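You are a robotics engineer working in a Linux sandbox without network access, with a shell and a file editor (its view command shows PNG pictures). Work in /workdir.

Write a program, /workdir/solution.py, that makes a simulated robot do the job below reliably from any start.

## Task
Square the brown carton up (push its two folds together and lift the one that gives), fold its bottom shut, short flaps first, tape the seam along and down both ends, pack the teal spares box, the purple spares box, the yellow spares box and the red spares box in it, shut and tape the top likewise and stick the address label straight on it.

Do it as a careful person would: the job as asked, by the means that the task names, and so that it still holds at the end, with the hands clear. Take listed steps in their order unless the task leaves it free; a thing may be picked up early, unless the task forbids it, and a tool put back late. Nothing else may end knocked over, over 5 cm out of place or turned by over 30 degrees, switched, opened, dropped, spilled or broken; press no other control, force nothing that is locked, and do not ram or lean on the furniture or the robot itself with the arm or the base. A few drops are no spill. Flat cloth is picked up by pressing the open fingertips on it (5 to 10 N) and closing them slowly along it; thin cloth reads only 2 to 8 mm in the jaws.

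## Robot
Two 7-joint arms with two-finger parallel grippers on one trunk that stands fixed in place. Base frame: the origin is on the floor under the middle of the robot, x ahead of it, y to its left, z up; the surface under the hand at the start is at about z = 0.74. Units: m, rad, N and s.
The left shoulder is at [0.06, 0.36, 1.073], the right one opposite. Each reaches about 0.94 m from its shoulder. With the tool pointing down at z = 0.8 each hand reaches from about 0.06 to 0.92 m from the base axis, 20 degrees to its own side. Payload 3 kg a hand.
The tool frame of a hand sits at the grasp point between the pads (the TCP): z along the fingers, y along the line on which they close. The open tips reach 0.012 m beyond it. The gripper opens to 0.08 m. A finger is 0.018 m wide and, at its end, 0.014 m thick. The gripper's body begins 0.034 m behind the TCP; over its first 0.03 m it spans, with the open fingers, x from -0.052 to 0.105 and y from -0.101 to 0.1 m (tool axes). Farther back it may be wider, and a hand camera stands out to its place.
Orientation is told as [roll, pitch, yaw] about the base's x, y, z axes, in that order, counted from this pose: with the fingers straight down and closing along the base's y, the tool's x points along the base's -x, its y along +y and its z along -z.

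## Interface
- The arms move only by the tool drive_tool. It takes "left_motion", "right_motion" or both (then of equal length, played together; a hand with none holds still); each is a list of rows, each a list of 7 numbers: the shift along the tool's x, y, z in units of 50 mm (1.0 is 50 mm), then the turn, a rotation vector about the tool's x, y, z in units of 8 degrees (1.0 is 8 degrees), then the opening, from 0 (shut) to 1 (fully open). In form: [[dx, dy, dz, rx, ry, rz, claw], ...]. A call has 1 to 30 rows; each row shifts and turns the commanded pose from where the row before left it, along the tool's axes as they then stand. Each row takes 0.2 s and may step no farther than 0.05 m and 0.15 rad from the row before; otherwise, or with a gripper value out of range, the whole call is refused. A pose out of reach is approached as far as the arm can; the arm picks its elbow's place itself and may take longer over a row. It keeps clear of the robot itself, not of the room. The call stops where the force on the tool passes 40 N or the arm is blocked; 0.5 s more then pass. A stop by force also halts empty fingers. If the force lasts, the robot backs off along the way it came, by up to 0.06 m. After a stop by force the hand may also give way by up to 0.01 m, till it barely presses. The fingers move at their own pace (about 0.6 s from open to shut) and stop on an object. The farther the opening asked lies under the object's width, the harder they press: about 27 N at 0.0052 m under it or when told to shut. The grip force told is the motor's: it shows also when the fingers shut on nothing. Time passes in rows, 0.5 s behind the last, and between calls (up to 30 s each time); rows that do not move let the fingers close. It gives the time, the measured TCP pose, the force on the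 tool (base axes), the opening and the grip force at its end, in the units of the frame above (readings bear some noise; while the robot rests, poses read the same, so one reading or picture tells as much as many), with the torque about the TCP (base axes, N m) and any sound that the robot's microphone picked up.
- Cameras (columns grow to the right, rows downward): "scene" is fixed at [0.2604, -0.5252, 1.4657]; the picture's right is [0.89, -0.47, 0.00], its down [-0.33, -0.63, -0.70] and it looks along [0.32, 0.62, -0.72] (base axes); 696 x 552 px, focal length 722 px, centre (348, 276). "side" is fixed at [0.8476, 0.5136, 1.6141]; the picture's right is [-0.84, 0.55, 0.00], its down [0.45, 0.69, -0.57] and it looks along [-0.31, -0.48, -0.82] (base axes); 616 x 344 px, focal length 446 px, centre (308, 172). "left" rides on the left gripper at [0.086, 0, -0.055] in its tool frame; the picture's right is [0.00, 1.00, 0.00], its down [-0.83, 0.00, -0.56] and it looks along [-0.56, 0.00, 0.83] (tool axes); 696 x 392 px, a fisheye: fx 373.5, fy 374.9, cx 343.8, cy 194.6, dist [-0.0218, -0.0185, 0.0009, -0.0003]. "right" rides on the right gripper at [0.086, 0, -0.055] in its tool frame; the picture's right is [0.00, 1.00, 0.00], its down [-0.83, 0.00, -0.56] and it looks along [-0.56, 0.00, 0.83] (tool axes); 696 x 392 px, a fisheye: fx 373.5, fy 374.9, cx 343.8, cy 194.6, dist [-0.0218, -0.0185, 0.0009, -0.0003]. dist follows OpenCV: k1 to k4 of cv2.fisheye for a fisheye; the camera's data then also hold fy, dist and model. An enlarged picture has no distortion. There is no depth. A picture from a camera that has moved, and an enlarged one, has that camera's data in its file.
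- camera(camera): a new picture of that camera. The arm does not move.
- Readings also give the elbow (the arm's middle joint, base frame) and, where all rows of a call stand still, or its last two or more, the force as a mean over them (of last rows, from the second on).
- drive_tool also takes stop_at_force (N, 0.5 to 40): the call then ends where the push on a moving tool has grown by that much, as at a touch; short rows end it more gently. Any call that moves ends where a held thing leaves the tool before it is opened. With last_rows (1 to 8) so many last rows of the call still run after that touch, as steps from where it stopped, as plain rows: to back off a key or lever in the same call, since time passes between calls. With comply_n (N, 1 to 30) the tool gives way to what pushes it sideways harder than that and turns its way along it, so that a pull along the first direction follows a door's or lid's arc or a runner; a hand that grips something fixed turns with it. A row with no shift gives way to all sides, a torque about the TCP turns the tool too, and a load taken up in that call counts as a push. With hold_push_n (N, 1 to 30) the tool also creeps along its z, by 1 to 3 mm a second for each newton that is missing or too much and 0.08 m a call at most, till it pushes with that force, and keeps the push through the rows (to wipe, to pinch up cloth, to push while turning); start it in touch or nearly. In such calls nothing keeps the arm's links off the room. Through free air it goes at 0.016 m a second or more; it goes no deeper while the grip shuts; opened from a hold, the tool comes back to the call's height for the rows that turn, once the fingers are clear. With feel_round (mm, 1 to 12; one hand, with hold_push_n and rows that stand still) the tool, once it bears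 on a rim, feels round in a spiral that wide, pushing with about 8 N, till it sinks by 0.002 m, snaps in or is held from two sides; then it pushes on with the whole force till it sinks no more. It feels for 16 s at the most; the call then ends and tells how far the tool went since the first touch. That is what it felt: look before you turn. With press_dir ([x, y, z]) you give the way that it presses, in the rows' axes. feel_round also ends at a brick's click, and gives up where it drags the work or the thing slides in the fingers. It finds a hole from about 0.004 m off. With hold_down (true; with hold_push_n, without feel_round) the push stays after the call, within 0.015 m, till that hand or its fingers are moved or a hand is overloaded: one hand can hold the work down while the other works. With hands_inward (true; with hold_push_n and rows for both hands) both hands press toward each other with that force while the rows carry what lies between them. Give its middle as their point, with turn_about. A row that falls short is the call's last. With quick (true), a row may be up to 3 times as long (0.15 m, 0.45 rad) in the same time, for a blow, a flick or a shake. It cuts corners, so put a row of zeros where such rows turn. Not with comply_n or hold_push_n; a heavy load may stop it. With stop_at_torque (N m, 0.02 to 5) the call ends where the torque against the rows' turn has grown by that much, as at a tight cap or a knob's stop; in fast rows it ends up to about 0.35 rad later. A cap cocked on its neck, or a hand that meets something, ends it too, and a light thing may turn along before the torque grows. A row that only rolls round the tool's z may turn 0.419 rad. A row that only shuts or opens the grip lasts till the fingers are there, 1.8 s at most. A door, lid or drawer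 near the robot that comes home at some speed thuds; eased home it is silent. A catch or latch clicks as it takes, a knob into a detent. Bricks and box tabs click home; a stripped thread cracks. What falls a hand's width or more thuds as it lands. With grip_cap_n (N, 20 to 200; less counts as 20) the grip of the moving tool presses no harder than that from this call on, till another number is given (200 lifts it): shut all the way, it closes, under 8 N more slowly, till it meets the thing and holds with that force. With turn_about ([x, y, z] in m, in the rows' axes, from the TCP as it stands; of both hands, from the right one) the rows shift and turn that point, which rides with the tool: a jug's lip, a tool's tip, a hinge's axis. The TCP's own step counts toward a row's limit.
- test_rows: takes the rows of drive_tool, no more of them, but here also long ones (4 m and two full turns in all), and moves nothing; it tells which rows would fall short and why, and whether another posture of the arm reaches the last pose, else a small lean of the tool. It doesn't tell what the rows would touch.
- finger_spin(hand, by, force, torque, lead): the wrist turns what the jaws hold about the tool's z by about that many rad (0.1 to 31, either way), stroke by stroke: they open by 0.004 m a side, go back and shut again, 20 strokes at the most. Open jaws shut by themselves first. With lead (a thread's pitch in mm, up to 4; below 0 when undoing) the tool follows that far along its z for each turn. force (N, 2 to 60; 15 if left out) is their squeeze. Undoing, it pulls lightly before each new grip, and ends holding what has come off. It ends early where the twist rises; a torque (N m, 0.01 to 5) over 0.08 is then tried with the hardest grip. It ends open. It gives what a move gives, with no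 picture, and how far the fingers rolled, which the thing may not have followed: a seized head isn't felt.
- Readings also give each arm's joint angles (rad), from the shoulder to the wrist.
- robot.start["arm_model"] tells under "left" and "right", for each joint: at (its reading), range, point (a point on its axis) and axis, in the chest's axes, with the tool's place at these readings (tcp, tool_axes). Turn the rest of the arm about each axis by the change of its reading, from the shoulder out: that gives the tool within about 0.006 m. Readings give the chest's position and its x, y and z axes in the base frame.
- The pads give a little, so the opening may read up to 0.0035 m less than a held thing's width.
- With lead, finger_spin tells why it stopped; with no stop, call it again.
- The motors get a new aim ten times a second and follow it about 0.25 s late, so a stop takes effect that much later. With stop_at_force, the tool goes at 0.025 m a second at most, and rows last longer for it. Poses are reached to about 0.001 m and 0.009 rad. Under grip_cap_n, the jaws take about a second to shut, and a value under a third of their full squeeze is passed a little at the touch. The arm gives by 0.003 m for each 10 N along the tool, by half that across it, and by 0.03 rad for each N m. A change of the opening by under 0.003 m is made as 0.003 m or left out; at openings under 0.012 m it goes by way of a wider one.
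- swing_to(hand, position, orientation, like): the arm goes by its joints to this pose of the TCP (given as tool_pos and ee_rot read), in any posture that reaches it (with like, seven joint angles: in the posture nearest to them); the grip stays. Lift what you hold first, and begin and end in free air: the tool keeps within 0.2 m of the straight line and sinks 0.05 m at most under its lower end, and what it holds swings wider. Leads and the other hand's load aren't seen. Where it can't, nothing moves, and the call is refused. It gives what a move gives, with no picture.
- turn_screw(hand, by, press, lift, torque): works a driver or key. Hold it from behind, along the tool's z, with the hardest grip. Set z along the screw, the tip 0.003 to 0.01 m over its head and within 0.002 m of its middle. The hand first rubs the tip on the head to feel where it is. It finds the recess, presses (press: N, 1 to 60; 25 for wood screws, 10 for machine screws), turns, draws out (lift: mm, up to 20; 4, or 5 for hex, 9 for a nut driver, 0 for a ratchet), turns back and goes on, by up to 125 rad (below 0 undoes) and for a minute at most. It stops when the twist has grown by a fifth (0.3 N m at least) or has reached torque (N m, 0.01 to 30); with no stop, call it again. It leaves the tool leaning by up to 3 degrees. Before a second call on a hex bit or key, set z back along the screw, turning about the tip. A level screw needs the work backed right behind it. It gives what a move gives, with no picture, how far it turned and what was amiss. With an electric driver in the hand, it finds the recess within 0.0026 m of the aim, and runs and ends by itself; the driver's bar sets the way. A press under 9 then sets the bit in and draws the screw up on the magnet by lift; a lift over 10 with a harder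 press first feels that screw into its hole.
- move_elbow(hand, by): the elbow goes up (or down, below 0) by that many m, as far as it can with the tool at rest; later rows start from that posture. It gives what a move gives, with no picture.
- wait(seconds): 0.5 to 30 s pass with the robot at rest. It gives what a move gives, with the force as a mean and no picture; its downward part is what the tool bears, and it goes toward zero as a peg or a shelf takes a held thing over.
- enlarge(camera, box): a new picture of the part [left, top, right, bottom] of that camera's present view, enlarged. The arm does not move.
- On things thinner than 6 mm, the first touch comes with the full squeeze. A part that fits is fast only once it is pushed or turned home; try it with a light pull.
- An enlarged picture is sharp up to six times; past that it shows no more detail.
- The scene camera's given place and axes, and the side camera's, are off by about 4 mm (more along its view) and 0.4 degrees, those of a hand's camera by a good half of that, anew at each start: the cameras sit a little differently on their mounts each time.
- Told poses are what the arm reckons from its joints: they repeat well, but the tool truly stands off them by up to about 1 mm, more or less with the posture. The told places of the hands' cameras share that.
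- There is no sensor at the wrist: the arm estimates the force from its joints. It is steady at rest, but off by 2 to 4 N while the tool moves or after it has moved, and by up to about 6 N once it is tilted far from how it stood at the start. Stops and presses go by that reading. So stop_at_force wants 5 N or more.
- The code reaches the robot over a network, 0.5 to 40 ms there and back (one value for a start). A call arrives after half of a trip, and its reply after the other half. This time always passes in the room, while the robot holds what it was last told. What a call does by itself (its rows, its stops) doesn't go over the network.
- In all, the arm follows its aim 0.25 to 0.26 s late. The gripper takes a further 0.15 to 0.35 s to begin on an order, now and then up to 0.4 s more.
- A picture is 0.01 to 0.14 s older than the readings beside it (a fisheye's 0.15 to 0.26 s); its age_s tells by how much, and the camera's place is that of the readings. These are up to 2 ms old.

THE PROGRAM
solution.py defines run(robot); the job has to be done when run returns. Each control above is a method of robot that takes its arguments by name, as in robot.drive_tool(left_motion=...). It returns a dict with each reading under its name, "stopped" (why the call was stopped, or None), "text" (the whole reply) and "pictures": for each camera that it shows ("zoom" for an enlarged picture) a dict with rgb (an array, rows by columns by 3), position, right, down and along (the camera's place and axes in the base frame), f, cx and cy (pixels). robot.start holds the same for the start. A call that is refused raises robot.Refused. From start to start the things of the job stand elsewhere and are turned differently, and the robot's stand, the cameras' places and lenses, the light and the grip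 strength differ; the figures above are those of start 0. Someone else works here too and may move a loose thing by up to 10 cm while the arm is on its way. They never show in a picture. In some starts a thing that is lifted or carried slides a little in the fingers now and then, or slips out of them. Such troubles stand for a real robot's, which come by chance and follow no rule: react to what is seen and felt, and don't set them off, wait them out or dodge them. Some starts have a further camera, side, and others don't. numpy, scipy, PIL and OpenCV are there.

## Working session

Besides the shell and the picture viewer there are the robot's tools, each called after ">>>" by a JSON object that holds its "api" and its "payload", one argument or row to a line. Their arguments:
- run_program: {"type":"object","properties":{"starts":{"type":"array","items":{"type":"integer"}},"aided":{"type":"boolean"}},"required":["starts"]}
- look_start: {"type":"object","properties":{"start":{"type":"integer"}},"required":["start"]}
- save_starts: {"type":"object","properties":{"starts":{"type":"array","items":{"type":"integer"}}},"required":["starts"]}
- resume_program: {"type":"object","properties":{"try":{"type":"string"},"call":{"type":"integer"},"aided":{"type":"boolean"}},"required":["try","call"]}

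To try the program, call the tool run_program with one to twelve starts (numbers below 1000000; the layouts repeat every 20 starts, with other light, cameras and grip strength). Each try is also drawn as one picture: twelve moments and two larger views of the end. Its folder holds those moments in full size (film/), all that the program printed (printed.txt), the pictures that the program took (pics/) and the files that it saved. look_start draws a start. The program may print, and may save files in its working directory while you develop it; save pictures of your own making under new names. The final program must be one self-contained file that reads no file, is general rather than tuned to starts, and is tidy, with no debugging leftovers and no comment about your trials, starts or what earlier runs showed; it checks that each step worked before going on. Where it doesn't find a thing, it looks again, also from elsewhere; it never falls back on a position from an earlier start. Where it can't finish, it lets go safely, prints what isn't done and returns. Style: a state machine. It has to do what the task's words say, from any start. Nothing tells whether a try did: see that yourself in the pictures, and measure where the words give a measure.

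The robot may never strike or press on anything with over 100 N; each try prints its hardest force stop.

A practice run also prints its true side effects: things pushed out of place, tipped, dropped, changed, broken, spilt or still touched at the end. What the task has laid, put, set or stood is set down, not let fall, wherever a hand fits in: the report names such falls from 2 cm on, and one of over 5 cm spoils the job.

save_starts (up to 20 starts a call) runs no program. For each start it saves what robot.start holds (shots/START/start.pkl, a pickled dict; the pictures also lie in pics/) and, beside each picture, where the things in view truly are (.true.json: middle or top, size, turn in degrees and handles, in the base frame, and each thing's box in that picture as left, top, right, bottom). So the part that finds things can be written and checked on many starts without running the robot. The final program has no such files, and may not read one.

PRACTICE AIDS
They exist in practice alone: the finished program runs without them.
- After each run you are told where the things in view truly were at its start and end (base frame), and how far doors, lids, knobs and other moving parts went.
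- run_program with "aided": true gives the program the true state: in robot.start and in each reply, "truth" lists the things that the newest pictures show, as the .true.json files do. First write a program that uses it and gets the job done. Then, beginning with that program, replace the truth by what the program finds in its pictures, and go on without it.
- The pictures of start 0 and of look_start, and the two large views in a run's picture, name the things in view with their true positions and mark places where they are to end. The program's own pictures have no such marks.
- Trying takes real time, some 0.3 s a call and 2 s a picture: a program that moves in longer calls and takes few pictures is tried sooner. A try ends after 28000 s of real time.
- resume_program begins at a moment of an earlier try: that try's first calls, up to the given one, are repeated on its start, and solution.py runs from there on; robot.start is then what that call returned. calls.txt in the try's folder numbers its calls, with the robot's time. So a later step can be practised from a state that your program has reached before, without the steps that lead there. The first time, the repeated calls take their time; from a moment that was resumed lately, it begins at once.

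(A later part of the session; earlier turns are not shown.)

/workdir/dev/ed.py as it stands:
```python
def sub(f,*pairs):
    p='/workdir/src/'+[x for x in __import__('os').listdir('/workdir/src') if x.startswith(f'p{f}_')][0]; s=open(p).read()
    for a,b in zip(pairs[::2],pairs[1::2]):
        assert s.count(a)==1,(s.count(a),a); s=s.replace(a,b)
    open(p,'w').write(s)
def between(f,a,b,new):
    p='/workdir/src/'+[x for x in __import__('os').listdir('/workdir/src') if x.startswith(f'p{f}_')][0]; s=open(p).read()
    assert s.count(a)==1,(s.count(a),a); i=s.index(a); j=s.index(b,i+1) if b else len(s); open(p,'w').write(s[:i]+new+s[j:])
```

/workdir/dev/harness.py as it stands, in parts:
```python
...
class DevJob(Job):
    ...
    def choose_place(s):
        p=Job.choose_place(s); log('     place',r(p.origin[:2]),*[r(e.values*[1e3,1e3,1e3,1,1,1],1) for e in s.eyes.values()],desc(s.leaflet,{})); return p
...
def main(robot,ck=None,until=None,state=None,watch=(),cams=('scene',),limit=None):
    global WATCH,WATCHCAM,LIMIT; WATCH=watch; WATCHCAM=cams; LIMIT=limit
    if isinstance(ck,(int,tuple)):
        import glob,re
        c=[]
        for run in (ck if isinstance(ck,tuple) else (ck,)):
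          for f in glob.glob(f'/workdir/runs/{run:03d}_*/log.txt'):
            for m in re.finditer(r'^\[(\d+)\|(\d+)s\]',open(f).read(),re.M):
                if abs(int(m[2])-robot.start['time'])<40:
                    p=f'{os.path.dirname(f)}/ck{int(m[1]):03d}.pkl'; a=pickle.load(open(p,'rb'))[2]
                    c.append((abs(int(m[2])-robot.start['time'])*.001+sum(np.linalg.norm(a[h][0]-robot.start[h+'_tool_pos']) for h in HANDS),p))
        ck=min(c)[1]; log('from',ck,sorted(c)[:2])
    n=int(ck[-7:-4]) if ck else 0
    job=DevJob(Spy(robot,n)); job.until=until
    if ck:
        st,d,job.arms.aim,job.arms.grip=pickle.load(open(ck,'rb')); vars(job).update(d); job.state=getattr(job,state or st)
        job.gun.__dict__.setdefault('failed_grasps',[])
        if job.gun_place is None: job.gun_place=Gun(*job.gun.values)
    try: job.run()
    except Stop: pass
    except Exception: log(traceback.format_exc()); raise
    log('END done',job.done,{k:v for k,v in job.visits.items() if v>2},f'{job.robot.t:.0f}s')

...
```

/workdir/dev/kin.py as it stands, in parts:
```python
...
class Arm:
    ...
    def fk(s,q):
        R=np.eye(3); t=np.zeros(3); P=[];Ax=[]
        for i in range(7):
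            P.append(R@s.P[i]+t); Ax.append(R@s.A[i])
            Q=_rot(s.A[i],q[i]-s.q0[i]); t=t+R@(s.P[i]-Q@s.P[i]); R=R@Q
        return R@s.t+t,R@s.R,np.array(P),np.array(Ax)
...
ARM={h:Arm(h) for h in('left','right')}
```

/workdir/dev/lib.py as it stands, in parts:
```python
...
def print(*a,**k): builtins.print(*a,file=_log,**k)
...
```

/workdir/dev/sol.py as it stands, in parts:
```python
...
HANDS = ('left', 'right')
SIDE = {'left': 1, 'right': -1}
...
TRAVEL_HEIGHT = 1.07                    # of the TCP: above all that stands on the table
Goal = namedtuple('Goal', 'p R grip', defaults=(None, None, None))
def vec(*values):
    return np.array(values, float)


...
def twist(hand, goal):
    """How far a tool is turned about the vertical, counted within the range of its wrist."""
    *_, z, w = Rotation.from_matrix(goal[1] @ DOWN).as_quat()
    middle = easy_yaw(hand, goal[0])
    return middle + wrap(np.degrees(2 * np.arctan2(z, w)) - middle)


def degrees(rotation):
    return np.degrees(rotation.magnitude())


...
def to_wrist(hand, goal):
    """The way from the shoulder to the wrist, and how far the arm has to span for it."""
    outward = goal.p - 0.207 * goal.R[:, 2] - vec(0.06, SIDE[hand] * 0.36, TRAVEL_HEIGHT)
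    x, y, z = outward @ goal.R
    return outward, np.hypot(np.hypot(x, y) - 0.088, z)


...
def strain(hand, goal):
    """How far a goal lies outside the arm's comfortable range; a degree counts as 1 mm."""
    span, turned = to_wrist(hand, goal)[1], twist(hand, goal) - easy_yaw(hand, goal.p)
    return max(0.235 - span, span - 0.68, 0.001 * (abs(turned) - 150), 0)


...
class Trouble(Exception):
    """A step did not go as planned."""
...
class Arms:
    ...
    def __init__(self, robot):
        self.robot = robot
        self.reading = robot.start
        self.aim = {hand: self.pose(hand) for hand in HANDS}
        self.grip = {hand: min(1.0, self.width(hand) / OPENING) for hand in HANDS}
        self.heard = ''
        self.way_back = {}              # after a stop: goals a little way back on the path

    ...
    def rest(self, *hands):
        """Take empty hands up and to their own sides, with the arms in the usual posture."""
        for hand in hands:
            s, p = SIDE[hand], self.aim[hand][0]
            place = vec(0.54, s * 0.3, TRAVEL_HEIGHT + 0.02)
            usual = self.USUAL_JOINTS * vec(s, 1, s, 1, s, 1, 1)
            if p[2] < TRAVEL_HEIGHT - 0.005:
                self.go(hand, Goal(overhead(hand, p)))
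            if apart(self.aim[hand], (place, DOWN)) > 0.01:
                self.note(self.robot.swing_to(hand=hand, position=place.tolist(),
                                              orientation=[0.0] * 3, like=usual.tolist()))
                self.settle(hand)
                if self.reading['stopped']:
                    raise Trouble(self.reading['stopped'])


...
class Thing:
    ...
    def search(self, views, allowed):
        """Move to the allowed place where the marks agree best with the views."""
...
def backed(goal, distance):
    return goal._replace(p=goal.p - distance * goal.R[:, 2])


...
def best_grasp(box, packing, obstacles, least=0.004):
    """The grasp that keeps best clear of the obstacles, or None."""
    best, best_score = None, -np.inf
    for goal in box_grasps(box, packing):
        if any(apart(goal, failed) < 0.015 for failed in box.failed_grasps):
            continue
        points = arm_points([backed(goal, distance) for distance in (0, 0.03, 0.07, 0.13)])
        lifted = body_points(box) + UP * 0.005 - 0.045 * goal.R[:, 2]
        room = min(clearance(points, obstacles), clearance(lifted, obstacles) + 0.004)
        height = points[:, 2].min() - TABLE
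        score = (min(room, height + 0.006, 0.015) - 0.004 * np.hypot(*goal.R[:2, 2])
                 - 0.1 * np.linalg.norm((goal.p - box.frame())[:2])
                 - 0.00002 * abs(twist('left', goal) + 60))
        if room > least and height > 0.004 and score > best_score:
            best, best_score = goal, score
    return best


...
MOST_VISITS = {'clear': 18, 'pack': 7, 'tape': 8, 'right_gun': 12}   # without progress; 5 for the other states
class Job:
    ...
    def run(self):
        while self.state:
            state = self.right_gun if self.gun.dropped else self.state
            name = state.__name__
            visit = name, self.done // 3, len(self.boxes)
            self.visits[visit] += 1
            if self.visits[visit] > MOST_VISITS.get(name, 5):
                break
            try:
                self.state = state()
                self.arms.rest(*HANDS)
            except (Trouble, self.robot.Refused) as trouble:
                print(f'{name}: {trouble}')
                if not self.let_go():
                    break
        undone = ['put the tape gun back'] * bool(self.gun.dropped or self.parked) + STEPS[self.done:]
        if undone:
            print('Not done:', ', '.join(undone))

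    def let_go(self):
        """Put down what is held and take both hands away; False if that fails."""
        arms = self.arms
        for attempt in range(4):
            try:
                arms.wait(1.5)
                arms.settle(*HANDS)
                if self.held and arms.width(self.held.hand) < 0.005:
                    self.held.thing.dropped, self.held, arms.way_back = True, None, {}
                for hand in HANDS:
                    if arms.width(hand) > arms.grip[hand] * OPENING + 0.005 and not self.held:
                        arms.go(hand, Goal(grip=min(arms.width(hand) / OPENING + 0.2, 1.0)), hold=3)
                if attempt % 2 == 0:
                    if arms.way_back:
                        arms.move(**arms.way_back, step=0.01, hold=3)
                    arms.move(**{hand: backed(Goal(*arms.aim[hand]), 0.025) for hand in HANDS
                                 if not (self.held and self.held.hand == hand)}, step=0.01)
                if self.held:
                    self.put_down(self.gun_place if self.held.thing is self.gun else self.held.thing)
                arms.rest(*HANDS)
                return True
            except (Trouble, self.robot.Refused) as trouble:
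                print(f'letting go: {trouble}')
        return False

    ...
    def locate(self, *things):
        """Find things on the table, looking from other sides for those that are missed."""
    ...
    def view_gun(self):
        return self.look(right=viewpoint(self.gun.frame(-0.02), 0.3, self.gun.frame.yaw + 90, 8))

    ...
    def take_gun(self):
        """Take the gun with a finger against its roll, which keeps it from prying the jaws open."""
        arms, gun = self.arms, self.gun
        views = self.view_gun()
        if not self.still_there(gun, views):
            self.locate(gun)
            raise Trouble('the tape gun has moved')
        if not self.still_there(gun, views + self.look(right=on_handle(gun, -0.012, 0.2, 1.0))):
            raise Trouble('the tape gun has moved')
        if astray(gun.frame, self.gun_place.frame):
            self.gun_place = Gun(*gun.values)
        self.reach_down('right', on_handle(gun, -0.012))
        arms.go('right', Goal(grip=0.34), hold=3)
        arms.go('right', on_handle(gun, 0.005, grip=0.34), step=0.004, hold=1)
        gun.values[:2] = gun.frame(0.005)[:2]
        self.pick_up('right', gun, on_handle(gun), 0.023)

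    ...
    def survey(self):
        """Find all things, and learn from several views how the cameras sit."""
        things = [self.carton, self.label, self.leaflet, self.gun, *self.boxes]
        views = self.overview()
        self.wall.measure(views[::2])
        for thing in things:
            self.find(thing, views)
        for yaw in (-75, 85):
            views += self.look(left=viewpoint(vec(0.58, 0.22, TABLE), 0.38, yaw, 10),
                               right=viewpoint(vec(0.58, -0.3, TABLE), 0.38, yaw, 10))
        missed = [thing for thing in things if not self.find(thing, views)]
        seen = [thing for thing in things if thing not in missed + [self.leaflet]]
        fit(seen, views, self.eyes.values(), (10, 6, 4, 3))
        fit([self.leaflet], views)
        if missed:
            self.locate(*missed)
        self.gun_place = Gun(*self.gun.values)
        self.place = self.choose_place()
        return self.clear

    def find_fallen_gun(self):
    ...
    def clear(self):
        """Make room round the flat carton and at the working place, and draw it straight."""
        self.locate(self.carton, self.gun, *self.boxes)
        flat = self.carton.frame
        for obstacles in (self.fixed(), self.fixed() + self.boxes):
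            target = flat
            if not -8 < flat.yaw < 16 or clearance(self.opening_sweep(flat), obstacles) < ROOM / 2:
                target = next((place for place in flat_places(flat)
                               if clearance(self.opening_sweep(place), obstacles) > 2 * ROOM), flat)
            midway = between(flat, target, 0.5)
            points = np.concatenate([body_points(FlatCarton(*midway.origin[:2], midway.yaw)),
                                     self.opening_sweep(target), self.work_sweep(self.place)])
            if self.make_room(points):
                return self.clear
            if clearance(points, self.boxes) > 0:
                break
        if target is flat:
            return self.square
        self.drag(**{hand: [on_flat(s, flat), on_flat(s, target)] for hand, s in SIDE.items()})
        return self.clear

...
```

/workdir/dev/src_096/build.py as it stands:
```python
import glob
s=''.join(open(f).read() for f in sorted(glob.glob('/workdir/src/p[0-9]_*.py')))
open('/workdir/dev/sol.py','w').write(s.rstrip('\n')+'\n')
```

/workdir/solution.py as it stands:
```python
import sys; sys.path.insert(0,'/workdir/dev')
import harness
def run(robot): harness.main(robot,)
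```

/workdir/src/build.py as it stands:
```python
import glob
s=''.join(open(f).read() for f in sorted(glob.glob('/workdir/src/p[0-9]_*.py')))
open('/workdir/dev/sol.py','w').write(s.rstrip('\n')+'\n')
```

```bash
cd /workdir; grep -E '^(27[0-9]|29[0-9]|30[0-9]) ' runs/096_start29/trace.txt | sed -E 's/F\[[^]]*\] T\[[^]]*\] //g; s/ g[0-9.]+//g; s/^([0-9]+) [0-9]+s ([a-z_]+:[0-9]+>)?/\1 /; s/0\././g' | cut -c1-230; cat dev/kin.py | head -50; cat dev/k7.py | head -40
```

```text
271 look:1327 L[.522 .26 1.182] w.0799 q[.2 .0 -.0 1.7 .1 1.9 .2] el[.15 .34 1.39] R[.523 -.26 1.182] w.0799 q[.0 .0 .2 1.7 .1 1.9 .2] el[.16 -.35 1.38]  
274 look:1327 L[.563 .26 1.202] w.0799 q[.2 -.1 -.0 1.8 .0 1.6 .2] el[.13 .35 1.39] R[.564 -.261 1.202] w.0799 q[.0 -.0 .2 1.8 .0 1.6 .2] el[.13 -.35 1.39]  
277 rest:259 R[.54 -.3 1.09] w.0799 q[-.1 -.2 .2 2.2 .0 1.1 .1] el[.08 -.34 1.4]  
278 look:1327 L[.358 .344 .909] w.0799 q[.4 -.5 -.4 3.0 -.5 .6 -1.5] el[-.01 .42 1.39]  stopped in row 26 (left hand): the arm was blocked (forearm on something outside); the commanded pose is now the measured one
279 wait:236 L[.357 .344 .908] w.0799 q[.4 -.5 -.4 3.0 -.5 .6 -1.5] el[-.01 .42 1.39] R[.54 -.299 1.09] w.0799 q[-.1 -.2 .2 2.2 .0 1.1 .1] el[.08 -.35 1.4]  
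290 look:1327 L[.522 .26 1.181] w.0799 q[.2 .0 -.0 1.7 .1 1.9 .2] el[.15 .34 1.39] R[.523 -.26 1.182] w.0799 q[.0 .0 .2 1.7 .1 1.9 .2] el[.16 -.35 1.38]  
293 look:1327 L[.562 .26 1.202] w.0799 q[.2 -.1 -.0 1.8 .0 1.6 .2] el[.12 .35 1.39] R[.562 -.26 1.201] w.0799 q[.0 -.0 .2 1.8 .0 1.6 .2] el[.12 -.35 1.39]  
296 rest:259 R[.54 -.3 1.09] w.0799 q[-.1 -.2 .2 2.3 .0 1.1 .1] el[.07 -.34 1.4]  
297 look:1327 L[.355 .339 .907] w.0799 q[.1 -.4 -.0 3.0 .1 .6 1.1] el[-.0 .37 1.39]  
299 reach_down:1407 L[.353 .333 .848] w.068 q[.2 -.2 -.1 3.0 .3 .4 1.0] el[.08 .36 1.4]  
300 reach_down:1408 L[.35 .327 .778] w.068 q[.3 .2 .0 2.9 1.0 .1 .5] el[.19 .32 1.37]  
301 pick_up:1414 L[.35 .327 .778] w.0488 q[.3 .2 .0 2.9 1.0 .1 .5] el[.19 .32 1.37]  
303 pick_up:1420 L[.351 .332 .837] w.0488 q[.3 -.2 -.2 3.0 .3 .3 1.0] el[.1 .36 1.4]  
304 set_in:1858 L[.485 -.125 1.07] w.0488 q[.6 .4 .3 1.6 -.1 1.3 -.0] el[.2 .23 1.34]  
305 wait:236 L[.486 -.125 1.07] w.0488 q[.6 .4 .3 1.6 -.1 1.3 -.0] el[.2 .23 1.34] R[.54 -.3 1.09] w.0799 q[-.1 -.2 .2 2.3 .0 1.1 .1] el[.07 -.34 1.4]  
306 let_go:1309 L[.485 -.085 1.07] w.0488 q[.6 .3 .2 1.7 -.1 1.2 .1] el[.18 .26 1.36]  
307 let_go:1310 R[.54 -.3 1.115] w.0799 q[-.1 -.2 .2 2.2 .0 1.2 .1] el[.07 -.34 1.4]  
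308 put_down:1445 L[.352 .333 .868] w.0488 q[.1 -.3 -.0 3.0 .2 .4 1.0] el[.05 .36 1.4]  
import numpy as np, pickle
from scipy.spatial.transform import Rotation as Rot
_s=pickle.load(open('/workdir/shots/19/start.pkl','rb'))
def _rot(a,t):
    K=np.array([[0,-a[2],a[1]],[a[2],0,-a[0]],[-a[1],a[0],0]]); return np.eye(3)+np.sin(t)*K+(1-np.cos(t))*K@K
class Arm:
    def __init__(s,h,start=_s):
        m=start['arm_model'][h]; s.q0=np.array(m['at']); s.lim=np.array(m['range']); o=np.array(start['chest position'])
        s.P=np.array(m['point'])+o; s.A=np.array(m['axis']); s.A/=np.linalg.norm(s.A,axis=1,keepdims=True)
        s.t=np.array(m['tcp'])+o; s.R=np.array(m['tool_axes']).T; u,_,v=np.linalg.svd(s.R); s.R=u@v
    def fk(s,q):
        R=np.eye(3); t=np.zeros(3); P=[];Ax=[]
        for i in range(7):
            P.append(R@s.P[i]+t); Ax.append(R@s.A[i])
            Q=_rot(s.A[i],q[i]-s.q0[i]); t=t+R@(s.P[i]-Q@s.P[i]); R=R@Q
        return R@s.t+t,R@s.R,np.array(P),np.array(Ax)
    def ik(s,p,R,q,it=60,centre=0.15):
        q=np.array(q,float); mid=s.lim.mean(1); hw=(s.lim[:,1]-s.lim[:,0])/2
        for k in range(it):
            t,Q,P,Ax=s.fk(q); e=np.r_[p-t,0.3*Rot.from_matrix(R@Q.T).as_rotvec()]
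            J=np.vstack([np.cross(Ax,t-P).T,0.3*Ax.T]); Ji=J.T@np.linalg.inv(J@J.T+1e-4*np.eye(6))
            x=(q-mid)/hw; g=-centre*x**5*(k<it-8)
            dq=Ji@e+(np.eye(7)-Ji@J)@g; n=np.abs(dq).max()
            q=np.clip(q+dq*min(1,0.3/max(n,1e-9)),s.lim[:,0],s.lim[:,1])
            if n<1e-4: break
        return q,np.linalg.norm(e)
    def margin(s,q): return np.minimum(q-s.lim[:,0],s.lim[:,1]-q).min()
    def sols(s,p,R,n=30,seed=0):
        rng=np.random.default_rng(seed); out=[]
        for _ in range(n):
            q,e=s.ik(np.array(p,float),R,rng.uniform(s.lim[:,0],s.lim[:,1])*[.6,.5,.6,1,1,1,1],it=120)
            if e<2e-3 and all(np.abs(q-o).max()>0.8 for o in out): out.append(q)
        return sorted(out,key=lambda q:-s.margin(q))
ARM={h:Arm(h) for h in('left','right')}
from w import *
from kin import ARM
class R0:
    start={h+k:v for h in HANDS for k,v in (('_grip_width',.08),('_ee_rot',[0,0,0]),('_tool_pos',[.5,0,1]))}
def follow(h,goals,q,centre=.02):
    A=ARM[h]; a=Arms(R0); a.aim[h]=goals[0][:2]; m=(9,0); e=0; qs=[]
    for g in a.trail({h:goals},.04,9)[h]:
        q,err=A.ik(g.p,g.R,q,it=12,centre=centre); mm=np.minimum(q-A.lim[:,0],A.lim[:,1]-q); m=min(m,(mm.min(),mm.argmin()+1)); e=max(e,err)
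    return q,'%.2f(j%d)%s'%(*m,'!%.0f'%(e*1e3) if e>.002 else '')
def path(turn,start,end):
    return [(Goal(vec(.54,.3,1.09),DOWN,1),Goal(vec(.54,-.3,1.09),DOWN,1)),pair(over_side,start),turn.at(start,0,.025,.08,max(turn.swing,-20)),turn.at(start,0,.025,.06),turn.at(start,0,0),*turn.carry(start,end,0)[::3],turn.at(end,90,.03,.06),pair(over_side,end)]
def test(turn,start,end):
    P=path(turn,start,end)
    return ' '.join(follow(h,[p[k] for p in P],Arms.USUAL_JOINTS*vec(s,1,s,1,s,1,1))[1] for k,(h,s) in enumerate(SIDE.items()))
if __name__=='__main__':
  for swing,slope,gx in ((-35,12,-.045),(-50,12,-.045),(-20,12,-.045),(-35,20,-.045),(-35,20,-.02),(-20,20,-.03),(-10,18,-.03)):
    print(swing,slope,gx,' | '.join(test(Turn((gx,0),swing,slope),Carton(Frame(x,y,yaw),False,False),Carton(Frame(x,y,8),True,True)) for x,y,yaw in ((.532,-.094,28),(.548,-.078,34),(.485,-.128,28),(.48,-.17,30))))
```

```bash
cd /workdir/dev; cat > t.py <<'E'
from w import *
from kin import ARM
import re
rows=[]
for f in glob.glob('/workdir/runs/*/trace.txt'):
    if int(f.split('/')[3][:3])<80: continue
    for l in open(f):
        m=re.search(r' ([a-z_]+):\d+(?:>([a-z_]+):\d+)? L\[([^]]*)\].*? q\[([^]]*)\] el\[([^]]*)\]',l)
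        if not m: continue
        p,q,e=[np.array(m[k].split(),float) for k in(3,4,5)]
        if p[2]>1.0 or m[1] not in('take_box','drag','make_room','let_go','pack','reach_down','pick_up','put_down','look'): continue
        _,R,*_=ARM['left'].fk(q); g=Goal(p,R)
        rows.append((e[1],*p,twist('left',g),np.degrees(np.arccos(-R[2,2])),to_wrist('left',g)[1],*(p-.207*R[:,2])[:2],q[0],q[2],q[3],m[2] or m[1],f.split('/')[3]))
rows.sort(reverse=True); seen=set()
for r in rows:
    k=(round(r[1]/.03),round(r[2]/.03),round(r[4]/20))
    if k in seen or r[0]<.385: continue
    seen.add(k); print(' '.join(f'{x:.2f}' if isinstance(x,float) else x for x in r))
A=np.array([r[:12] for r in rows]); s=(A[:,2]>.2)&(A[:,5]<30)
X=np.c_[np.ones(s.sum()),A[s,8]-.36,A[s,4]/100,A[s,7]-.5,A[s,4]/100*(A[s,7]-.5)]; c=np.linalg.lstsq(X,A[s,0],rcond=None)[0]; print(c,np.std(X@c-A[s,0]),s.sum())
E
python3 t.py
```

```text
0.43 0.36 0.35 0.91 -111.88 6.20 0.20 0.34 0.33 0.40 -0.40 3.00 look 096_start29
0.42 0.55 0.41 0.77 -2.76 20.32 0.36 0.48 0.41 -0.40 0.50 2.40 put_down 093_start28
0.42 0.40 0.34 0.96 -111.32 6.15 0.28 0.41 0.32 0.40 -0.40 2.90 let_go 096_start29
0.42 0.36 0.34 0.91 -111.88 6.20 0.20 0.34 0.33 0.40 -0.40 3.00 look 096_start29
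0.40 0.50 0.55 0.76 -36.44 6.80 0.41 0.52 0.54 -0.10 -0.30 2.40 reach_down 093_start28
0.39 0.54 0.47 0.84 120.84 17.39 0.39 0.50 0.52 -0.10 -0.20 2.40 reach_down 092_start28
0.39 0.51 0.55 0.89 -28.73 9.30 0.43 0.54 0.55 -0.00 -0.40 2.40 look 093_start28
0.39 0.50 -0.02 0.98 -60.24 35.73 0.39 0.44 0.09 -0.70 1.30 2.40 let_go 096_start58
0.39 0.45 0.47 0.79 5.37 8.82 0.36 0.48 0.47 -0.10 -0.20 2.70 put_down 106_start28
0.39 0.45 0.47 0.91 -89.22 7.41 0.33 0.46 0.45 0.20 -0.50 2.70 look 106_start28
[ 0.3478  0.2987 -0.0097 -0.0539  0.1451] 0.025734252815603164 923
```

```bash
cd /workdir/dev; cat > e.py <<'E'
from ed import *
sub(4,"""                 - 0.00002 * abs(twist('left', goal) + 60))""","""                 - 0.00002 * abs(twist('left', goal) + 60) - 0.3 * strain('left', backed(goal, 0.09)))""")
sub(1,"""        self.heard = ''
        self.way_back""","""        self.resting = {hand: vec(0.54, s * 0.3, TRAVEL_HEIGHT + 0.02) for hand, s in SIDE.items()}
        self.heard = ''
        self.way_back""",
"""            s, p = SIDE[hand], self.aim[hand][0]
            place = vec(0.54, s * 0.3, TRAVEL_HEIGHT + 0.02)
""","""            s, p, place = SIDE[hand], self.aim[hand][0], self.resting[hand]
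""")
sub(5,"""        self.place = self.choose_place()
""","""        self.place = self.choose_place()
        self.arms.resting['right'][1] = self.place.origin[1] - 0.22
""",
"""            state = self.right_gun if self.gun.dropped else self.state
            name = state.__name__
            visit = name, self.done // 3, len(self.boxes)
            self.visits[visit] += 1
            if self.visits[visit] > MOST_VISITS.get(name, 5):
                break
            try:
                self.state = state()
                self.arms.rest(*HANDS)
            except (Trouble, self.robot.Refused) as trouble:
                print(f'{name}: {trouble}')
""","""            if self.gun.dropped and self.may_enter(self.right_gun):
                state = self.right_gun
            elif self.may_enter(self.state):
                state = self.state
            else:
                break
            try:
                self.state = state()
                self.arms.rest(*HANDS)
            except (Trouble, self.robot.Refused) as trouble:
                print(f'{state.__name__}: {trouble}')
""",
"""    def let_go(self):""","""    def may_enter(self, state):
        \"\"\"Count a visit; False if the state has been tried too often without progress.\"\"\"
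        visit = state.__name__, self.done // 3, len(self.boxes)
        self.visits[visit] += 1
        return self.visits[visit] <= MOST_VISITS.get(state.__name__, 5)

    def let_go(self):""",
"""        arms, gun = self.arms, self.gun
        views = self.view_gun()
""","""        arms, gun = self.arms, self.gun
        if gun.dropped:
            raise Trouble('the tape gun does not lie ready')
        views = self.view_gun()
""",
"""        self.locate(self.carton, self.gun, *self.boxes)
""","""        self.locate(self.carton, self.gun, *self.boxes)
""")
E
python3 e.py; cd ..; sed -i "s/        if job.gun_place is None/        job.arms.resting['right'][1]=job.place.origin[1]-.22\n&/" dev/harness.py; dev/S "ck=96"
```

```text
(no output)
```

>>> {"api": "resume_program", "payload": {
  "try": "096_start29",
  "call": 264,
  "aided": true
}}

```text
start 29: the program ran to its end; ended at 991 s after 246 calls; force stops 0; side effects: none; picture: runs/108_start29/film.png
truly, at the start (base frame, m): brown carton middle [0.483, -0.061, 0.742], turned -90.0 degrees; teal spares box middle [0.356, 0.342, 0.76], turned -24.0 degrees; brown carton inside top [0.439, -0.061, 0.823], turned -90.0 degrees; purple spares box middle [0.37, 0.115, 0.761], turned -103.0 degrees; yellow spares box middle [0.444, 0.243, 0.756], turned 66.0 degrees; red spares box middle [0.545, 0.331, 0.752], turned 161.0 degrees; address label middle [0.556, 0.165, 0.815], turned -78.0 degrees; carton leaflet middle [0.824, -0.178, 0.873], turned -91.0 degrees; brown carton back top flap middle [0.574, -0.222, 0.751], turned to 0.0 degrees (shut 90.0, open 0.0); brown carton right top flap middle [0.57, -0.252, 0.745], turned to -0.0 degrees (shut 90.0, open 0.0); label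 feeder middle [0.582, 0.17, 0.777], turned -78.0 degrees; brown carton front top flap middle [0.575, -0.062, 0.742], turned to 0.0 degrees (shut 90.0, open 0.0); brown carton left top flap middle [0.571, -0.032, 0.748], turned to 0.0 degrees (shut 90.0, open 0.0); brown carton back wall middle [0.482, -0.221, 0.751], turned to 178.0 degrees (shut 90.0, open 0.0); brown carton right wall middle [0.482, -0.252, 0.745], turned to 2.0 degrees (shut 90.0, open 0.0); brown carton left wall middle [0.484, -0.031, 0.748], turned to 2.0 degrees (shut 90.0, open 0.0)
truly, at the end (base frame, m): brown carton middle [0.444, -0.08, 0.792], turned 28.0 degrees; teal spares box middle [0.356, 0.342, 0.76], turned -25.0 degrees; brown carton inside top [0.483, -0.152, 0.748], turned 28.0 degrees; purple spares box middle [0.37, 0.115, 0.761], turned -103.0 degrees; yellow spares box middle [0.444, 0.243, 0.756], turned 66.0 degrees; red spares box middle [0.545, 0.331, 0.752], turned 161.0 degrees; address label middle [0.556, 0.165, 0.815], turned -78.0 degrees; brown carton back top flap middle [0.531, -0.232, 0.882], turned to -16.1 degrees (shut 90.0, open 0.0); brown carton left top flap middle [0.386, -0.204, 0.88], turned to 0.1 degrees (shut 90.0, open 0.0); brown carton right top flap middle [0.583, -0.098, 0.88], turned to 0.1 degrees (shut 90.0, open 0.0); brown carton back wall middle [0.525, -0.222, 0.792], turned to 91.8 degrees (shut 90.0, open 0.0); brown carton front top flap middle [0.439, -0.07, 0.882], turned to -16.4 degrees (shut 90.0, open 0.0); label feeder middle [0.582, 0.17, 0.777], turned -78.0 degrees; red tape gun middle [0.546, -0.454, 0.769], turned 14.0 degrees; brown carton left wall middle [0.386, -0.204, 0.792], turned to 88.2 degrees (shut 90.0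, open 0.0); brown carton right wall middle [0.583, -0.098, 0.792], turned to 88.2 degrees (shut 90.0, open 0.0)
truly, parts that move: brown carton back top flap turns from 90 (shut) to 0 (open) degrees: 0 at the start, -36 to 1 on the way, -16.1 at the end; brown carton right top flap turns from 90 (shut) to 0 (open) degrees: -0 at the start, -0 to 0.1 on the way, 0.1 at the end; brown carton front top flap turns from 90 (shut) to 0 (open) degrees: 0 at the start, -36.4 to 2.1 on the way, -16.4 at the end; brown carton left top flap turns from 90 (shut) to 0 (open) degrees: 0 at the start, 0 to 0.1 on the way, 0.1 at the end; brown carton back wall turns from 90 (shut) to 0 (open) degrees: 178 at the start, 45 to 178 on the way, 91.8 at the end; brown carton right wall turns from 90 (shut) to 0 (open) degrees: 2 at the start, 2 to 135 on the way, 88.2 at the end; brown carton left wall turns from 90 (shut) to 0 (open) degrees: 2 at the start, 2 to 135 on the way, 88.2 at the end; brown carton right bottom flap turns from 90 (shut) to 0 (open) degrees: -0 at the start, -0 to 146.4 on the way, 90 at the end
pack: not found: Box
pack: not found: Box
pack: not found: Box
pack: not found: Box
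pack: a pose was out of reach
pack: a pose was out of reach
pack: a pose was out of reach
Not done: pack the boxes, fold its top shut, tape its top, stick the label on
```

```bash
cd /workdir; dev/B 1 | grep -v 'set_in.*stopped' | cut -c1-150
```

```text
== runs/108_start29 138
from /workdir/runs/096_start50/ck264.pkl [(np.float64(0.001074485335512485), '/workdir/runs/096_start50/ck264.pkl'), (np.float64(0.001163950323521914)
[281|633s] pack
     293 MISS yellow[0.519 0.248] [-15.6] s0.40
     299 MISS yellow[0.519 0.248] [-15.6] s0.00
     305 MISS yellow[0.519 0.248] [-15.6] s0.00
!! pack: not found: Box
[309|674s] pack
     321 MISS yellow[0.0 0.0] [0.0] s0.42
     321 MISS yellow[0.0 0.0] [0.0] s0.42
     321 MISS yellow[0.0 0.0] [0.0] s0.42
     321 MISS yellow[0.519 0.248] [-15.6] s0.00
     327 MISS yellow[0.0 0.0] [0.0] s0.00
     327 MISS yellow[0.0 0.0] [0.0] s0.52
     327 MISS yellow[0.0 0.0] [0.0] s0.52
     327 MISS yellow[0.519 0.248] [-15.6] s0.00
     333 MISS yellow[0.0 0.0] [0.0] s0.00
     333 MISS yellow[0.0 0.0] [0.0] s0.00
     333 MISS yellow[0.0 0.0] [0.0] s0.00
     333 MISS yellow[0.519 0.248] [-15.6] s0.00
!! pack: not found: Box
[337|714s] pack
     349 MISS yellow[0.0 0.0] [0.0] s0.39
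     349 MISS yellow[0.0 0.0] [0.0] s0.40
     349 MISS yellow[0.0 0.0] [0.0] s0.40
     349 MISS yellow[0.519 0.248] [-15.6] s0.00
```

```bash
cd /workdir; dev/S "ck='/workdir/runs/096_start29/ck264.pkl'"
```

```text
(no output)
```

>>> {"api": "resume_program", "payload": {
  "try": "096_start29",
  "call": 264,
  "aided": true
}}

```text
start 29: the program ran to its end; ended at 1152 s after 262 calls; force stops 0; side effects: none; picture: runs/109_start29/film.png
truly, at the start (base frame, m): brown carton middle [0.483, -0.061, 0.742], turned -90.0 degrees; teal spares box middle [0.356, 0.342, 0.76], turned -24.0 degrees; brown carton inside top [0.439, -0.061, 0.823], turned -90.0 degrees; purple spares box middle [0.37, 0.115, 0.761], turned -103.0 degrees; yellow spares box middle [0.444, 0.243, 0.756], turned 66.0 degrees; red spares box middle [0.545, 0.331, 0.752], turned 161.0 degrees; address label middle [0.556, 0.165, 0.815], turned -78.0 degrees; carton leaflet middle [0.824, -0.178, 0.873], turned -91.0 degrees; brown carton back top flap middle [0.574, -0.222, 0.751], turned to 0.0 degrees (shut 90.0, open 0.0); brown carton right top flap middle [0.57, -0.252, 0.745], turned to -0.0 degrees (shut 90.0, open 0.0); label feeder middle [0.582, 0.17, 0.777], turned -78.0 degrees; brown carton front top flap middle [0.575, -0.062, 0.742], turned to 0.0 degrees (shut 90.0, open 0.0); brown carton left top flap middle [0.571, -0.032, 0.748], turned to 0.0 degrees (shut 90.0, open 0.0); brown carton back wall middle [0.482, -0.221, 0.751], turned to 178.0 degrees (shut 90.0, open 0.0); brown carton right wall middle [0.482, -0.252, 0.745], turned to 2.0 degrees (shut 90.0, open 0.0); brown carton left wall middle [0.484, -0.031, 0.748],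 turned to 2.0 degrees (shut 90.0, open 0.0)
truly, at the end (base frame, m): brown carton middle [0.439, -0.08, 0.792], turned 29.0 degrees; teal spares box middle [0.498, -0.183, 0.763], turned -151.0 degrees; purple spares box middle [0.461, -0.115, 0.764], turned 29.0 degrees; yellow spares box middle [0.496, -0.181, 0.799], turned 29.0 degrees; red spares box middle [0.459, -0.113, 0.798], turned 29.0 degrees; address label middle [0.472, -0.111, 0.845], turned -61.0 degrees; brown carton back top flap middle [0.502, -0.186, 0.843], turned to 90.2 degrees (shut 90.0, open 0.0); red tape gun middle [0.546, -0.455, 0.769], turned 14.0 degrees; brown carton back wall middle [0.521, -0.221, 0.792], turned to 91.8 degrees (shut 90.0, open 0.0); brown carton left top flap middle [0.417, -0.184, 0.839], turned to 90.6 degrees (shut 90.0, open 0.0); label feeder middle [0.582, 0.17, 0.777], turned -78.0 degrees; brown carton right top flap middle [0.543, -0.117, 0.834], turned to 97.2 degrees (shut 90.0, open 0.0); brown carton front top flap middle [0.458, -0.116, 0.843], turned to 90.3 degrees (shut 90.0, open 0.0); brown carton left wall middle [0.382, -0.205, 0.792], turned to 88.2 degrees (shut 90.0, open 0.0); brown carton right wall middle [0.578, -0.097, 0.792], turned to 88.2 degrees (shut 90.0, open 0.0); brown carton right bottom flap middle [0.543, -0.118, 0.745], turned to 89.7 degrees (shut 90.0, open 0.0)
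truly, parts that move: brown carton back top flap turns from 90 (shut) to 0 (open) degrees: 0 at the start, -14.9 to 90.6 on the way, 90.2 at the end; brown carton right top flap turns from 90 (shut) to 0 (open) degrees: -0 at the start, -0 to 159.5 on the way, 97.2 at the end; brown carton front top flap turns from 90 (shut) to 0 (open) degrees: 0 at the start, -15.3 to 90.4 on the way, 90.3 at the end; brown carton left top flap turns from 90 (shut) to 0 (open) degrees: 0 at the start, 0 to 147.9 on the way, 90.6 at the end; brown carton back wall turns from 90 (shut) to 0 (open) degrees: 178 at the start, 91.8 to 178 on the way, 91.8 at the end; brown carton right wall turns from 90 (shut) to 0 (open) degrees: 2 at the start, 2 to 88.2 on the way, 88.2 at the end; brown carton left wall turns from 90 (shut) to 0 (open) degrees: 2 at the start, 2 to 88.2 on the way, 88.2 at the end; brown carton right bottom flap turns from 90 (shut) to 0 (open) degrees: 90 at the start, 89.7 to 90 on the way, 89.7 at the end
```

```bash
cd /workdir; dev/B 1 | grep -v 'set_in.*stopped' | cut -c1-150
```

```text
== runs/109_start29 183
[323|714s] pack
[352|764s] pack
[522|1145s] finish
      LABEL Label[0.471 -0.111] [28.7] s1.00
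END done 7 {('lay_down', 1, 4): 3, ('pack', 1, 4): 3} 1152s
```

```bash
cd /workdir; python3 src/build.py; cp dev/sol.py solution.py; python3 -m pyflakes solution.py; wc -l solution.py; cp -r src dev/src_110
```

```text
2135 solution.py
python3.13: No module named pyflakes
```

>>> {"api": "run_program", "payload": {
  "starts": [60,61,62,63,64,65,66,67,68,69]
}}

```text
start 60: the program ran to its end; ended at 1218 s after 565 calls; force stops 0; side effects: none; picture: runs/110_start60/film.png
truly, at the start (base frame, m): brown carton middle [0.511, 0.056, 0.742], turned -79.0 degrees; teal spares box middle [0.474, 0.426, 0.76], turned 50.0 degrees; brown carton inside top [0.467, 0.048, 0.823], turned -79.0 degrees; purple spares box middle [0.495, 0.276, 0.761], turned -171.0 degrees; yellow spares box middle [0.4, 0.311, 0.756], turned 1.0 degrees; red spares box middle [0.685, 0.182, 0.752], turned 68.0 degrees; address label middle [0.673, 0.317, 0.815], turned -72.0 degrees; brown carton back top flap middle [0.631, -0.084, 0.751], turned to 0.0 degrees (shut 90.0, open 0.0); brown carton back wall middle [0.541, -0.101, 0.751], turned to 178.0 degrees (shut 90.0, open 0.0); brown carton right top flap middle [0.632, -0.115, 0.745], turned to -0.0 degrees (shut 90.0, open 0.0); brown carton right wall middle [0.546, -0.131, 0.745], turned to 2.0 degrees (shut 90.0, open 0.0); brown carton front top flap middle [0.601, 0.073, 0.742], turned to 0.0 degrees (shut 90.0, open 0.0); brown carton left top flap middle [0.591, 0.102, 0.748], turned to 0.0 degrees (shut 90.0, open 0.0); brown carton left wall middle [0.506, 0.085, 0.748], turned to 2.0 degrees (shut 90.0, open 0.0); brown carton back bottom flap middle [0.451, -0.118, 0.751], turned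 to 0.0 degrees (shut 90.0, open 0.0); brown carton right bottom flap middle [0.46, -0.147, 0.745], turned to -0.0 degrees (shut 90.0, open 0.0)
truly, at the end (base frame, m): brown carton middle [0.488, -0.021, 0.792], turned 28.0 degrees; brown carton inside top [0.527, -0.093, 0.748], turned 28.0 degrees; purple spares box middle [0.509, -0.057, 0.764], turned 28.0 degrees; yellow spares box middle [0.546, -0.121, 0.799], turned 29.0 degrees; red spares box middle [0.509, -0.054, 0.798], turned 29.0 degrees; address label middle [0.518, -0.055, 0.845], turned -61.0 degrees; brown carton back top flap middle [0.551, -0.126, 0.843], turned to 90.2 degrees (shut 90.0, open 0.0); brown carton left top flap middle [0.466, -0.124, 0.839], turned to 90.0 degrees (shut 90.0, open 0.0); red tape gun middle [0.542, -0.321, 0.769], turned 23.0 degrees; brown carton back wall middle [0.57, -0.162, 0.792], turned to 91.8 degrees (shut 90.0, open 0.0); label feeder middle [0.698, 0.325, 0.777], turned -72.0 degrees; brown carton front top flap middle [0.508, -0.056, 0.843], turned to 90.3 degrees (shut 90.0, open 0.0); brown carton left wall middle [0.431, -0.145, 0.792], turned to 88.2 degrees (shut 90.0, open 0.0); brown carton right top flap middle [0.593, -0.058, 0.833], turned to 98.6 degrees (shut 90.0, open 0.0); brown carton back bottom flap middle [0.551, -0.126, 0.742], turned to 90.0 degrees (shut 90.0, open 0.0); brown carton left bottom flap middle [0.466, -0.124, 0.748], turned to 92.9 degrees (shut 90.0, open 0.0)
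truly, parts that move: brown carton back top flap turns from 90 (shut) to 0 (open) degrees: 0 at the start, -35.4 to 90.5 on the way, 90.2 at the end; brown carton back wall turns from 90 (shut) to 0 (open) degrees: 178 at the start, 45 to 178 on the way, 91.8 at the end; brown carton right top flap turns from 90 (shut) to 0 (open) degrees: -0 at the start, -0 to 161.7 on the way, 98.6 at the end; brown carton right wall turns from 90 (shut) to 0 (open) degrees: 2 at the start, 2 to 135 on the way, 88.2 at the end; brown carton front top flap turns from 90 (shut) to 0 (open) degrees: 0 at the start, -35.6 to 90.4 on the way, 90.3 at the end; brown carton left top flap turns from 90 (shut) to 0 (open) degrees: 0 at the start, 0 to 147.1 on the way, 90 at the end; brown carton left wall turns from 90 (shut) to 0 (open) degrees: 2 at the start, 2 to 135 on the way, 88.2 at the end; brown carton back bottom flap turns from 90 (shut) to 0 (open) degrees: 0 at the start, -27.3 to 90.4 on the way, 90 at the end

start 61: the program ran to its end; ended at 1200 s after 553 calls; force stops 0; side effects: none; picture: runs/110_start61/film.png
truly, at the start (base frame, m): brown carton middle [0.577, -0.007, 0.742], turned -83.0 degrees; teal spares box middle [0.458, 0.153, 0.76], turned -83.0 degrees; brown carton inside top [0.533, -0.012, 0.823], turned -83.0 degrees; purple spares box middle [0.585, 0.186, 0.761], turned 115.0 degrees; yellow spares box middle [0.684, 0.206, 0.756], turned 177.0 degrees; red spares box middle [0.472, 0.288, 0.752], turned -43.0 degrees; address label middle [0.766, 0.226, 0.815], turned -88.0 degrees; brown carton back bottom flap middle [0.505, -0.176, 0.751], turned to 0.0 degrees (shut 90.0, open 0.0); brown carton right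 bottom flap middle [0.513, -0.206, 0.745], turned to -0.0 degrees (shut 90.0, open 0.0); brown carton back wall middle [0.596, -0.166, 0.751], turned to 178.0 degrees (shut 90.0, open 0.0); brown carton front bottom flap middle [0.487, -0.017, 0.742], turned to 0.0 degrees (shut 90.0, open 0.0); brown carton right wall middle [0.599, -0.196, 0.745], turned to 2.0 degrees (shut 90.0, open 0.0); brown carton left bottom flap middle [0.487, 0.013, 0.748], turned to 0.0 degrees (shut 90.0, open 0.0); brown carton left wall middle [0.574, 0.023, 0.748], turned to 2.0 degrees (shut 90.0, open 0.0); brown carton back top flap middle [0.687, -0.155, 0.751], turned to 0.0 degrees (shut 90.0, open 0.0); brown carton right top flap middle [0.686, -0.186, 0.745], turned to -0.0 degrees (shut 90.0, open 0.0)
truly, at the end (base frame, m): brown carton middle [0.488, -0.021, 0.792], turned 28.0 degrees; teal spares box middle [0.546, -0.125, 0.764], turned -153.0 degrees; brown carton inside top [0.526, -0.093, 0.748], turned 28.0 degrees; purple spares box middle [0.511, -0.058, 0.764], turned 28.0 degrees; yellow spares box middle [0.545, -0.123, 0.799], turned 28.0 degrees; red spares box middle [0.509, -0.054, 0.798], turned -151.0 degrees; address label middle [0.515, -0.055, 0.845], turned -61.0 degrees; brown carton back top flap middle [0.551, -0.126, 0.843], turned to 90.0 degrees (shut 90.0, open 0.0); brown carton left top flap middle [0.466, -0.124, 0.839], turned to 90.0 degrees (shut 90.0, open 0.0); brown carton back wall middle [0.57, -0.162, 0.792], turned to 92.4 degrees (shut 90.0, open 0.0); red tape gun middle [0.611, -0.423, 0.769], turned 14.0 degrees; brown carton front top flap middle [0.507, -0.057, 0.843], turned to 90.3 degrees (shut 90.0, open 0.0); brown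 carton left wall middle [0.431, -0.145, 0.792], turned to 87.6 degrees (shut 90.0, open 0.0); brown carton right top flap middle [0.593, -0.059, 0.833], turned to 98.3 degrees (shut 90.0, open 0.0); brown carton back bottom flap middle [0.551, -0.126, 0.742], turned to 90.0 degrees (shut 90.0, open 0.0); brown carton left bottom flap middle [0.466, -0.124, 0.747], turned to 92.5 degrees (shut 90.0, open 0.0)
truly, parts that move: brown carton back bottom flap turns from 90 (shut) to 0 (open) degrees: 0 at the start, -27.4 to 90.4 on the way, 90 at the end; brown carton right bottom flap turns from 90 (shut) to 0 (open) degrees: -0 at the start, -0 to 148.3 on the way, 89.7 at the end; brown carton back wall turns from 90 (shut) to 0 (open) degrees: 178 at the start, 45 to 178 on the way, 92.4 at the end; brown carton front bottom flap turns from 90 (shut) to 0 (open) degrees: 0 at the start, -26.9 to 90.4 on the way, 90 at the end; brown carton right wall turns from 90 (shut) to 0 (open) degrees: 2 at the start, 2 to 135 on the way, 87.6 at the end; brown carton left bottom flap turns from 90 (shut) to 0 (open) degrees: 0 at the start, 0 to 158 on the way, 92.5 at the end; brown carton left wall turns from 90 (shut) to 0 (open) degrees: 2 at the start, 2 to 135 on the way, 87.6 at the end; brown carton back top flap turns from 90 (shut) to 0 (open) degrees: 0 at the start, -35.2 to 90.4 on the way, 90 at the end

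start 62: the program ran to its end; ended at 1270 s after 599 calls; force stops 0; side effects: none; picture: runs/110_start62/film.png
truly, at the start (base frame, m): brown carton middle [0.623, -0.044, 0.742], turned -70.0 degrees; teal spares box middle [0.466, 0.112, 0.76], turned -63.0 degrees; brown carton inside top [0.581, -0.059, 0.823], turned -70.0 degrees; purple spares box middle [0.603, 0.148, 0.761], turned -128.0 degrees; yellow spares box middle [0.533, 0.342, 0.756], turned -135.0 degrees; red spares box middle [0.463, 0.211, 0.752], turned -95.0 degrees; address label middle [0.722, 0.169, 0.815], turned -73.0 degrees; brown carton back bottom flap middle [0.592, -0.225, 0.751], turned to 0.0 degrees (shut 90.0, open 0.0); brown carton front bottom flap middle [0.537, -0.075, 0.742], turned to 0.0 degrees (shut 90.0, open 0.0); brown carton left bottom flap middle [0.53, -0.046, 0.748], turned to 0.0 degrees (shut 90.0, open 0.0); label feeder middle [0.746, 0.177, 0.777], turned -73.0 degrees; brown carton back wall middle [0.678, -0.194, 0.751], turned to 178.0 degrees (shut 90.0, open 0.0); brown carton left wall middle [0.612, -0.015, 0.748], turned to 2.0 degrees (shut 90.0, open 0.0); brown carton back top flap middle [0.764, -0.162, 0.751], turned to 0.0 degrees (shut 90.0, open 0.0); red tape gun middle [0.661, -0.432, 0.769], turned 6.0 degrees; brown carton front top flap middle [0.708, -0.012, 0.742], turned to 0.0 degrees (shut 90.0, open 0.0)
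truly, at the end (base frame, m): brown carton middle [0.492, -0.02, 0.792], turned 28.0 degrees; teal spares box middle [0.548, -0.125, 0.763], turned -152.0 degrees; brown carton inside top [0.53, -0.093, 0.748], turned 28.0 degrees; purple spares box middle [0.513, -0.058, 0.764], turned -152.0 degrees; yellow spares box middle [0.547, -0.122, 0.799], turned -151.0 degrees; red spares box middle [0.512, -0.057, 0.798], turned 28.0 degrees; address label middle [0.521, -0.053, 0.845], turned -62.0 degrees; brown carton back top flap middle [0.553, -0.127, 0.843], turned to 90.1 degrees (shut 90.0, open 0.0); brown carton left top flap middle [0.468, -0.124, 0.837], turned to 92.9 degrees (shut 90.0, open 0.0); brown carton back wall middle [0.572, -0.163, 0.792], turned to 91.3 degrees (shut 90.0, open 0.0); brown carton front top flap middle [0.511, -0.056, 0.843], turned to 90.4 degrees (shut 90.0, open 0.0); brown carton left wall middle [0.433, -0.144, 0.792], turned to 88.7 degrees (shut 90.0, open 0.0); brown carton right top flap middle [0.595, -0.059, 0.837], turned to 92.9 degrees (shut 90.0, open 0.0); red tape gun middle [0.661, -0.433, 0.769], turned 7.0 degrees; brown carton back bottom flap middle [0.553, -0.127, 0.742], turned to 90.0 degrees (shut 90.0, open 0.0); brown carton left bottom flap middle [0.468, -0.124, 0.748], turned to 93.9 degrees (shut 90.0, open 0.0)
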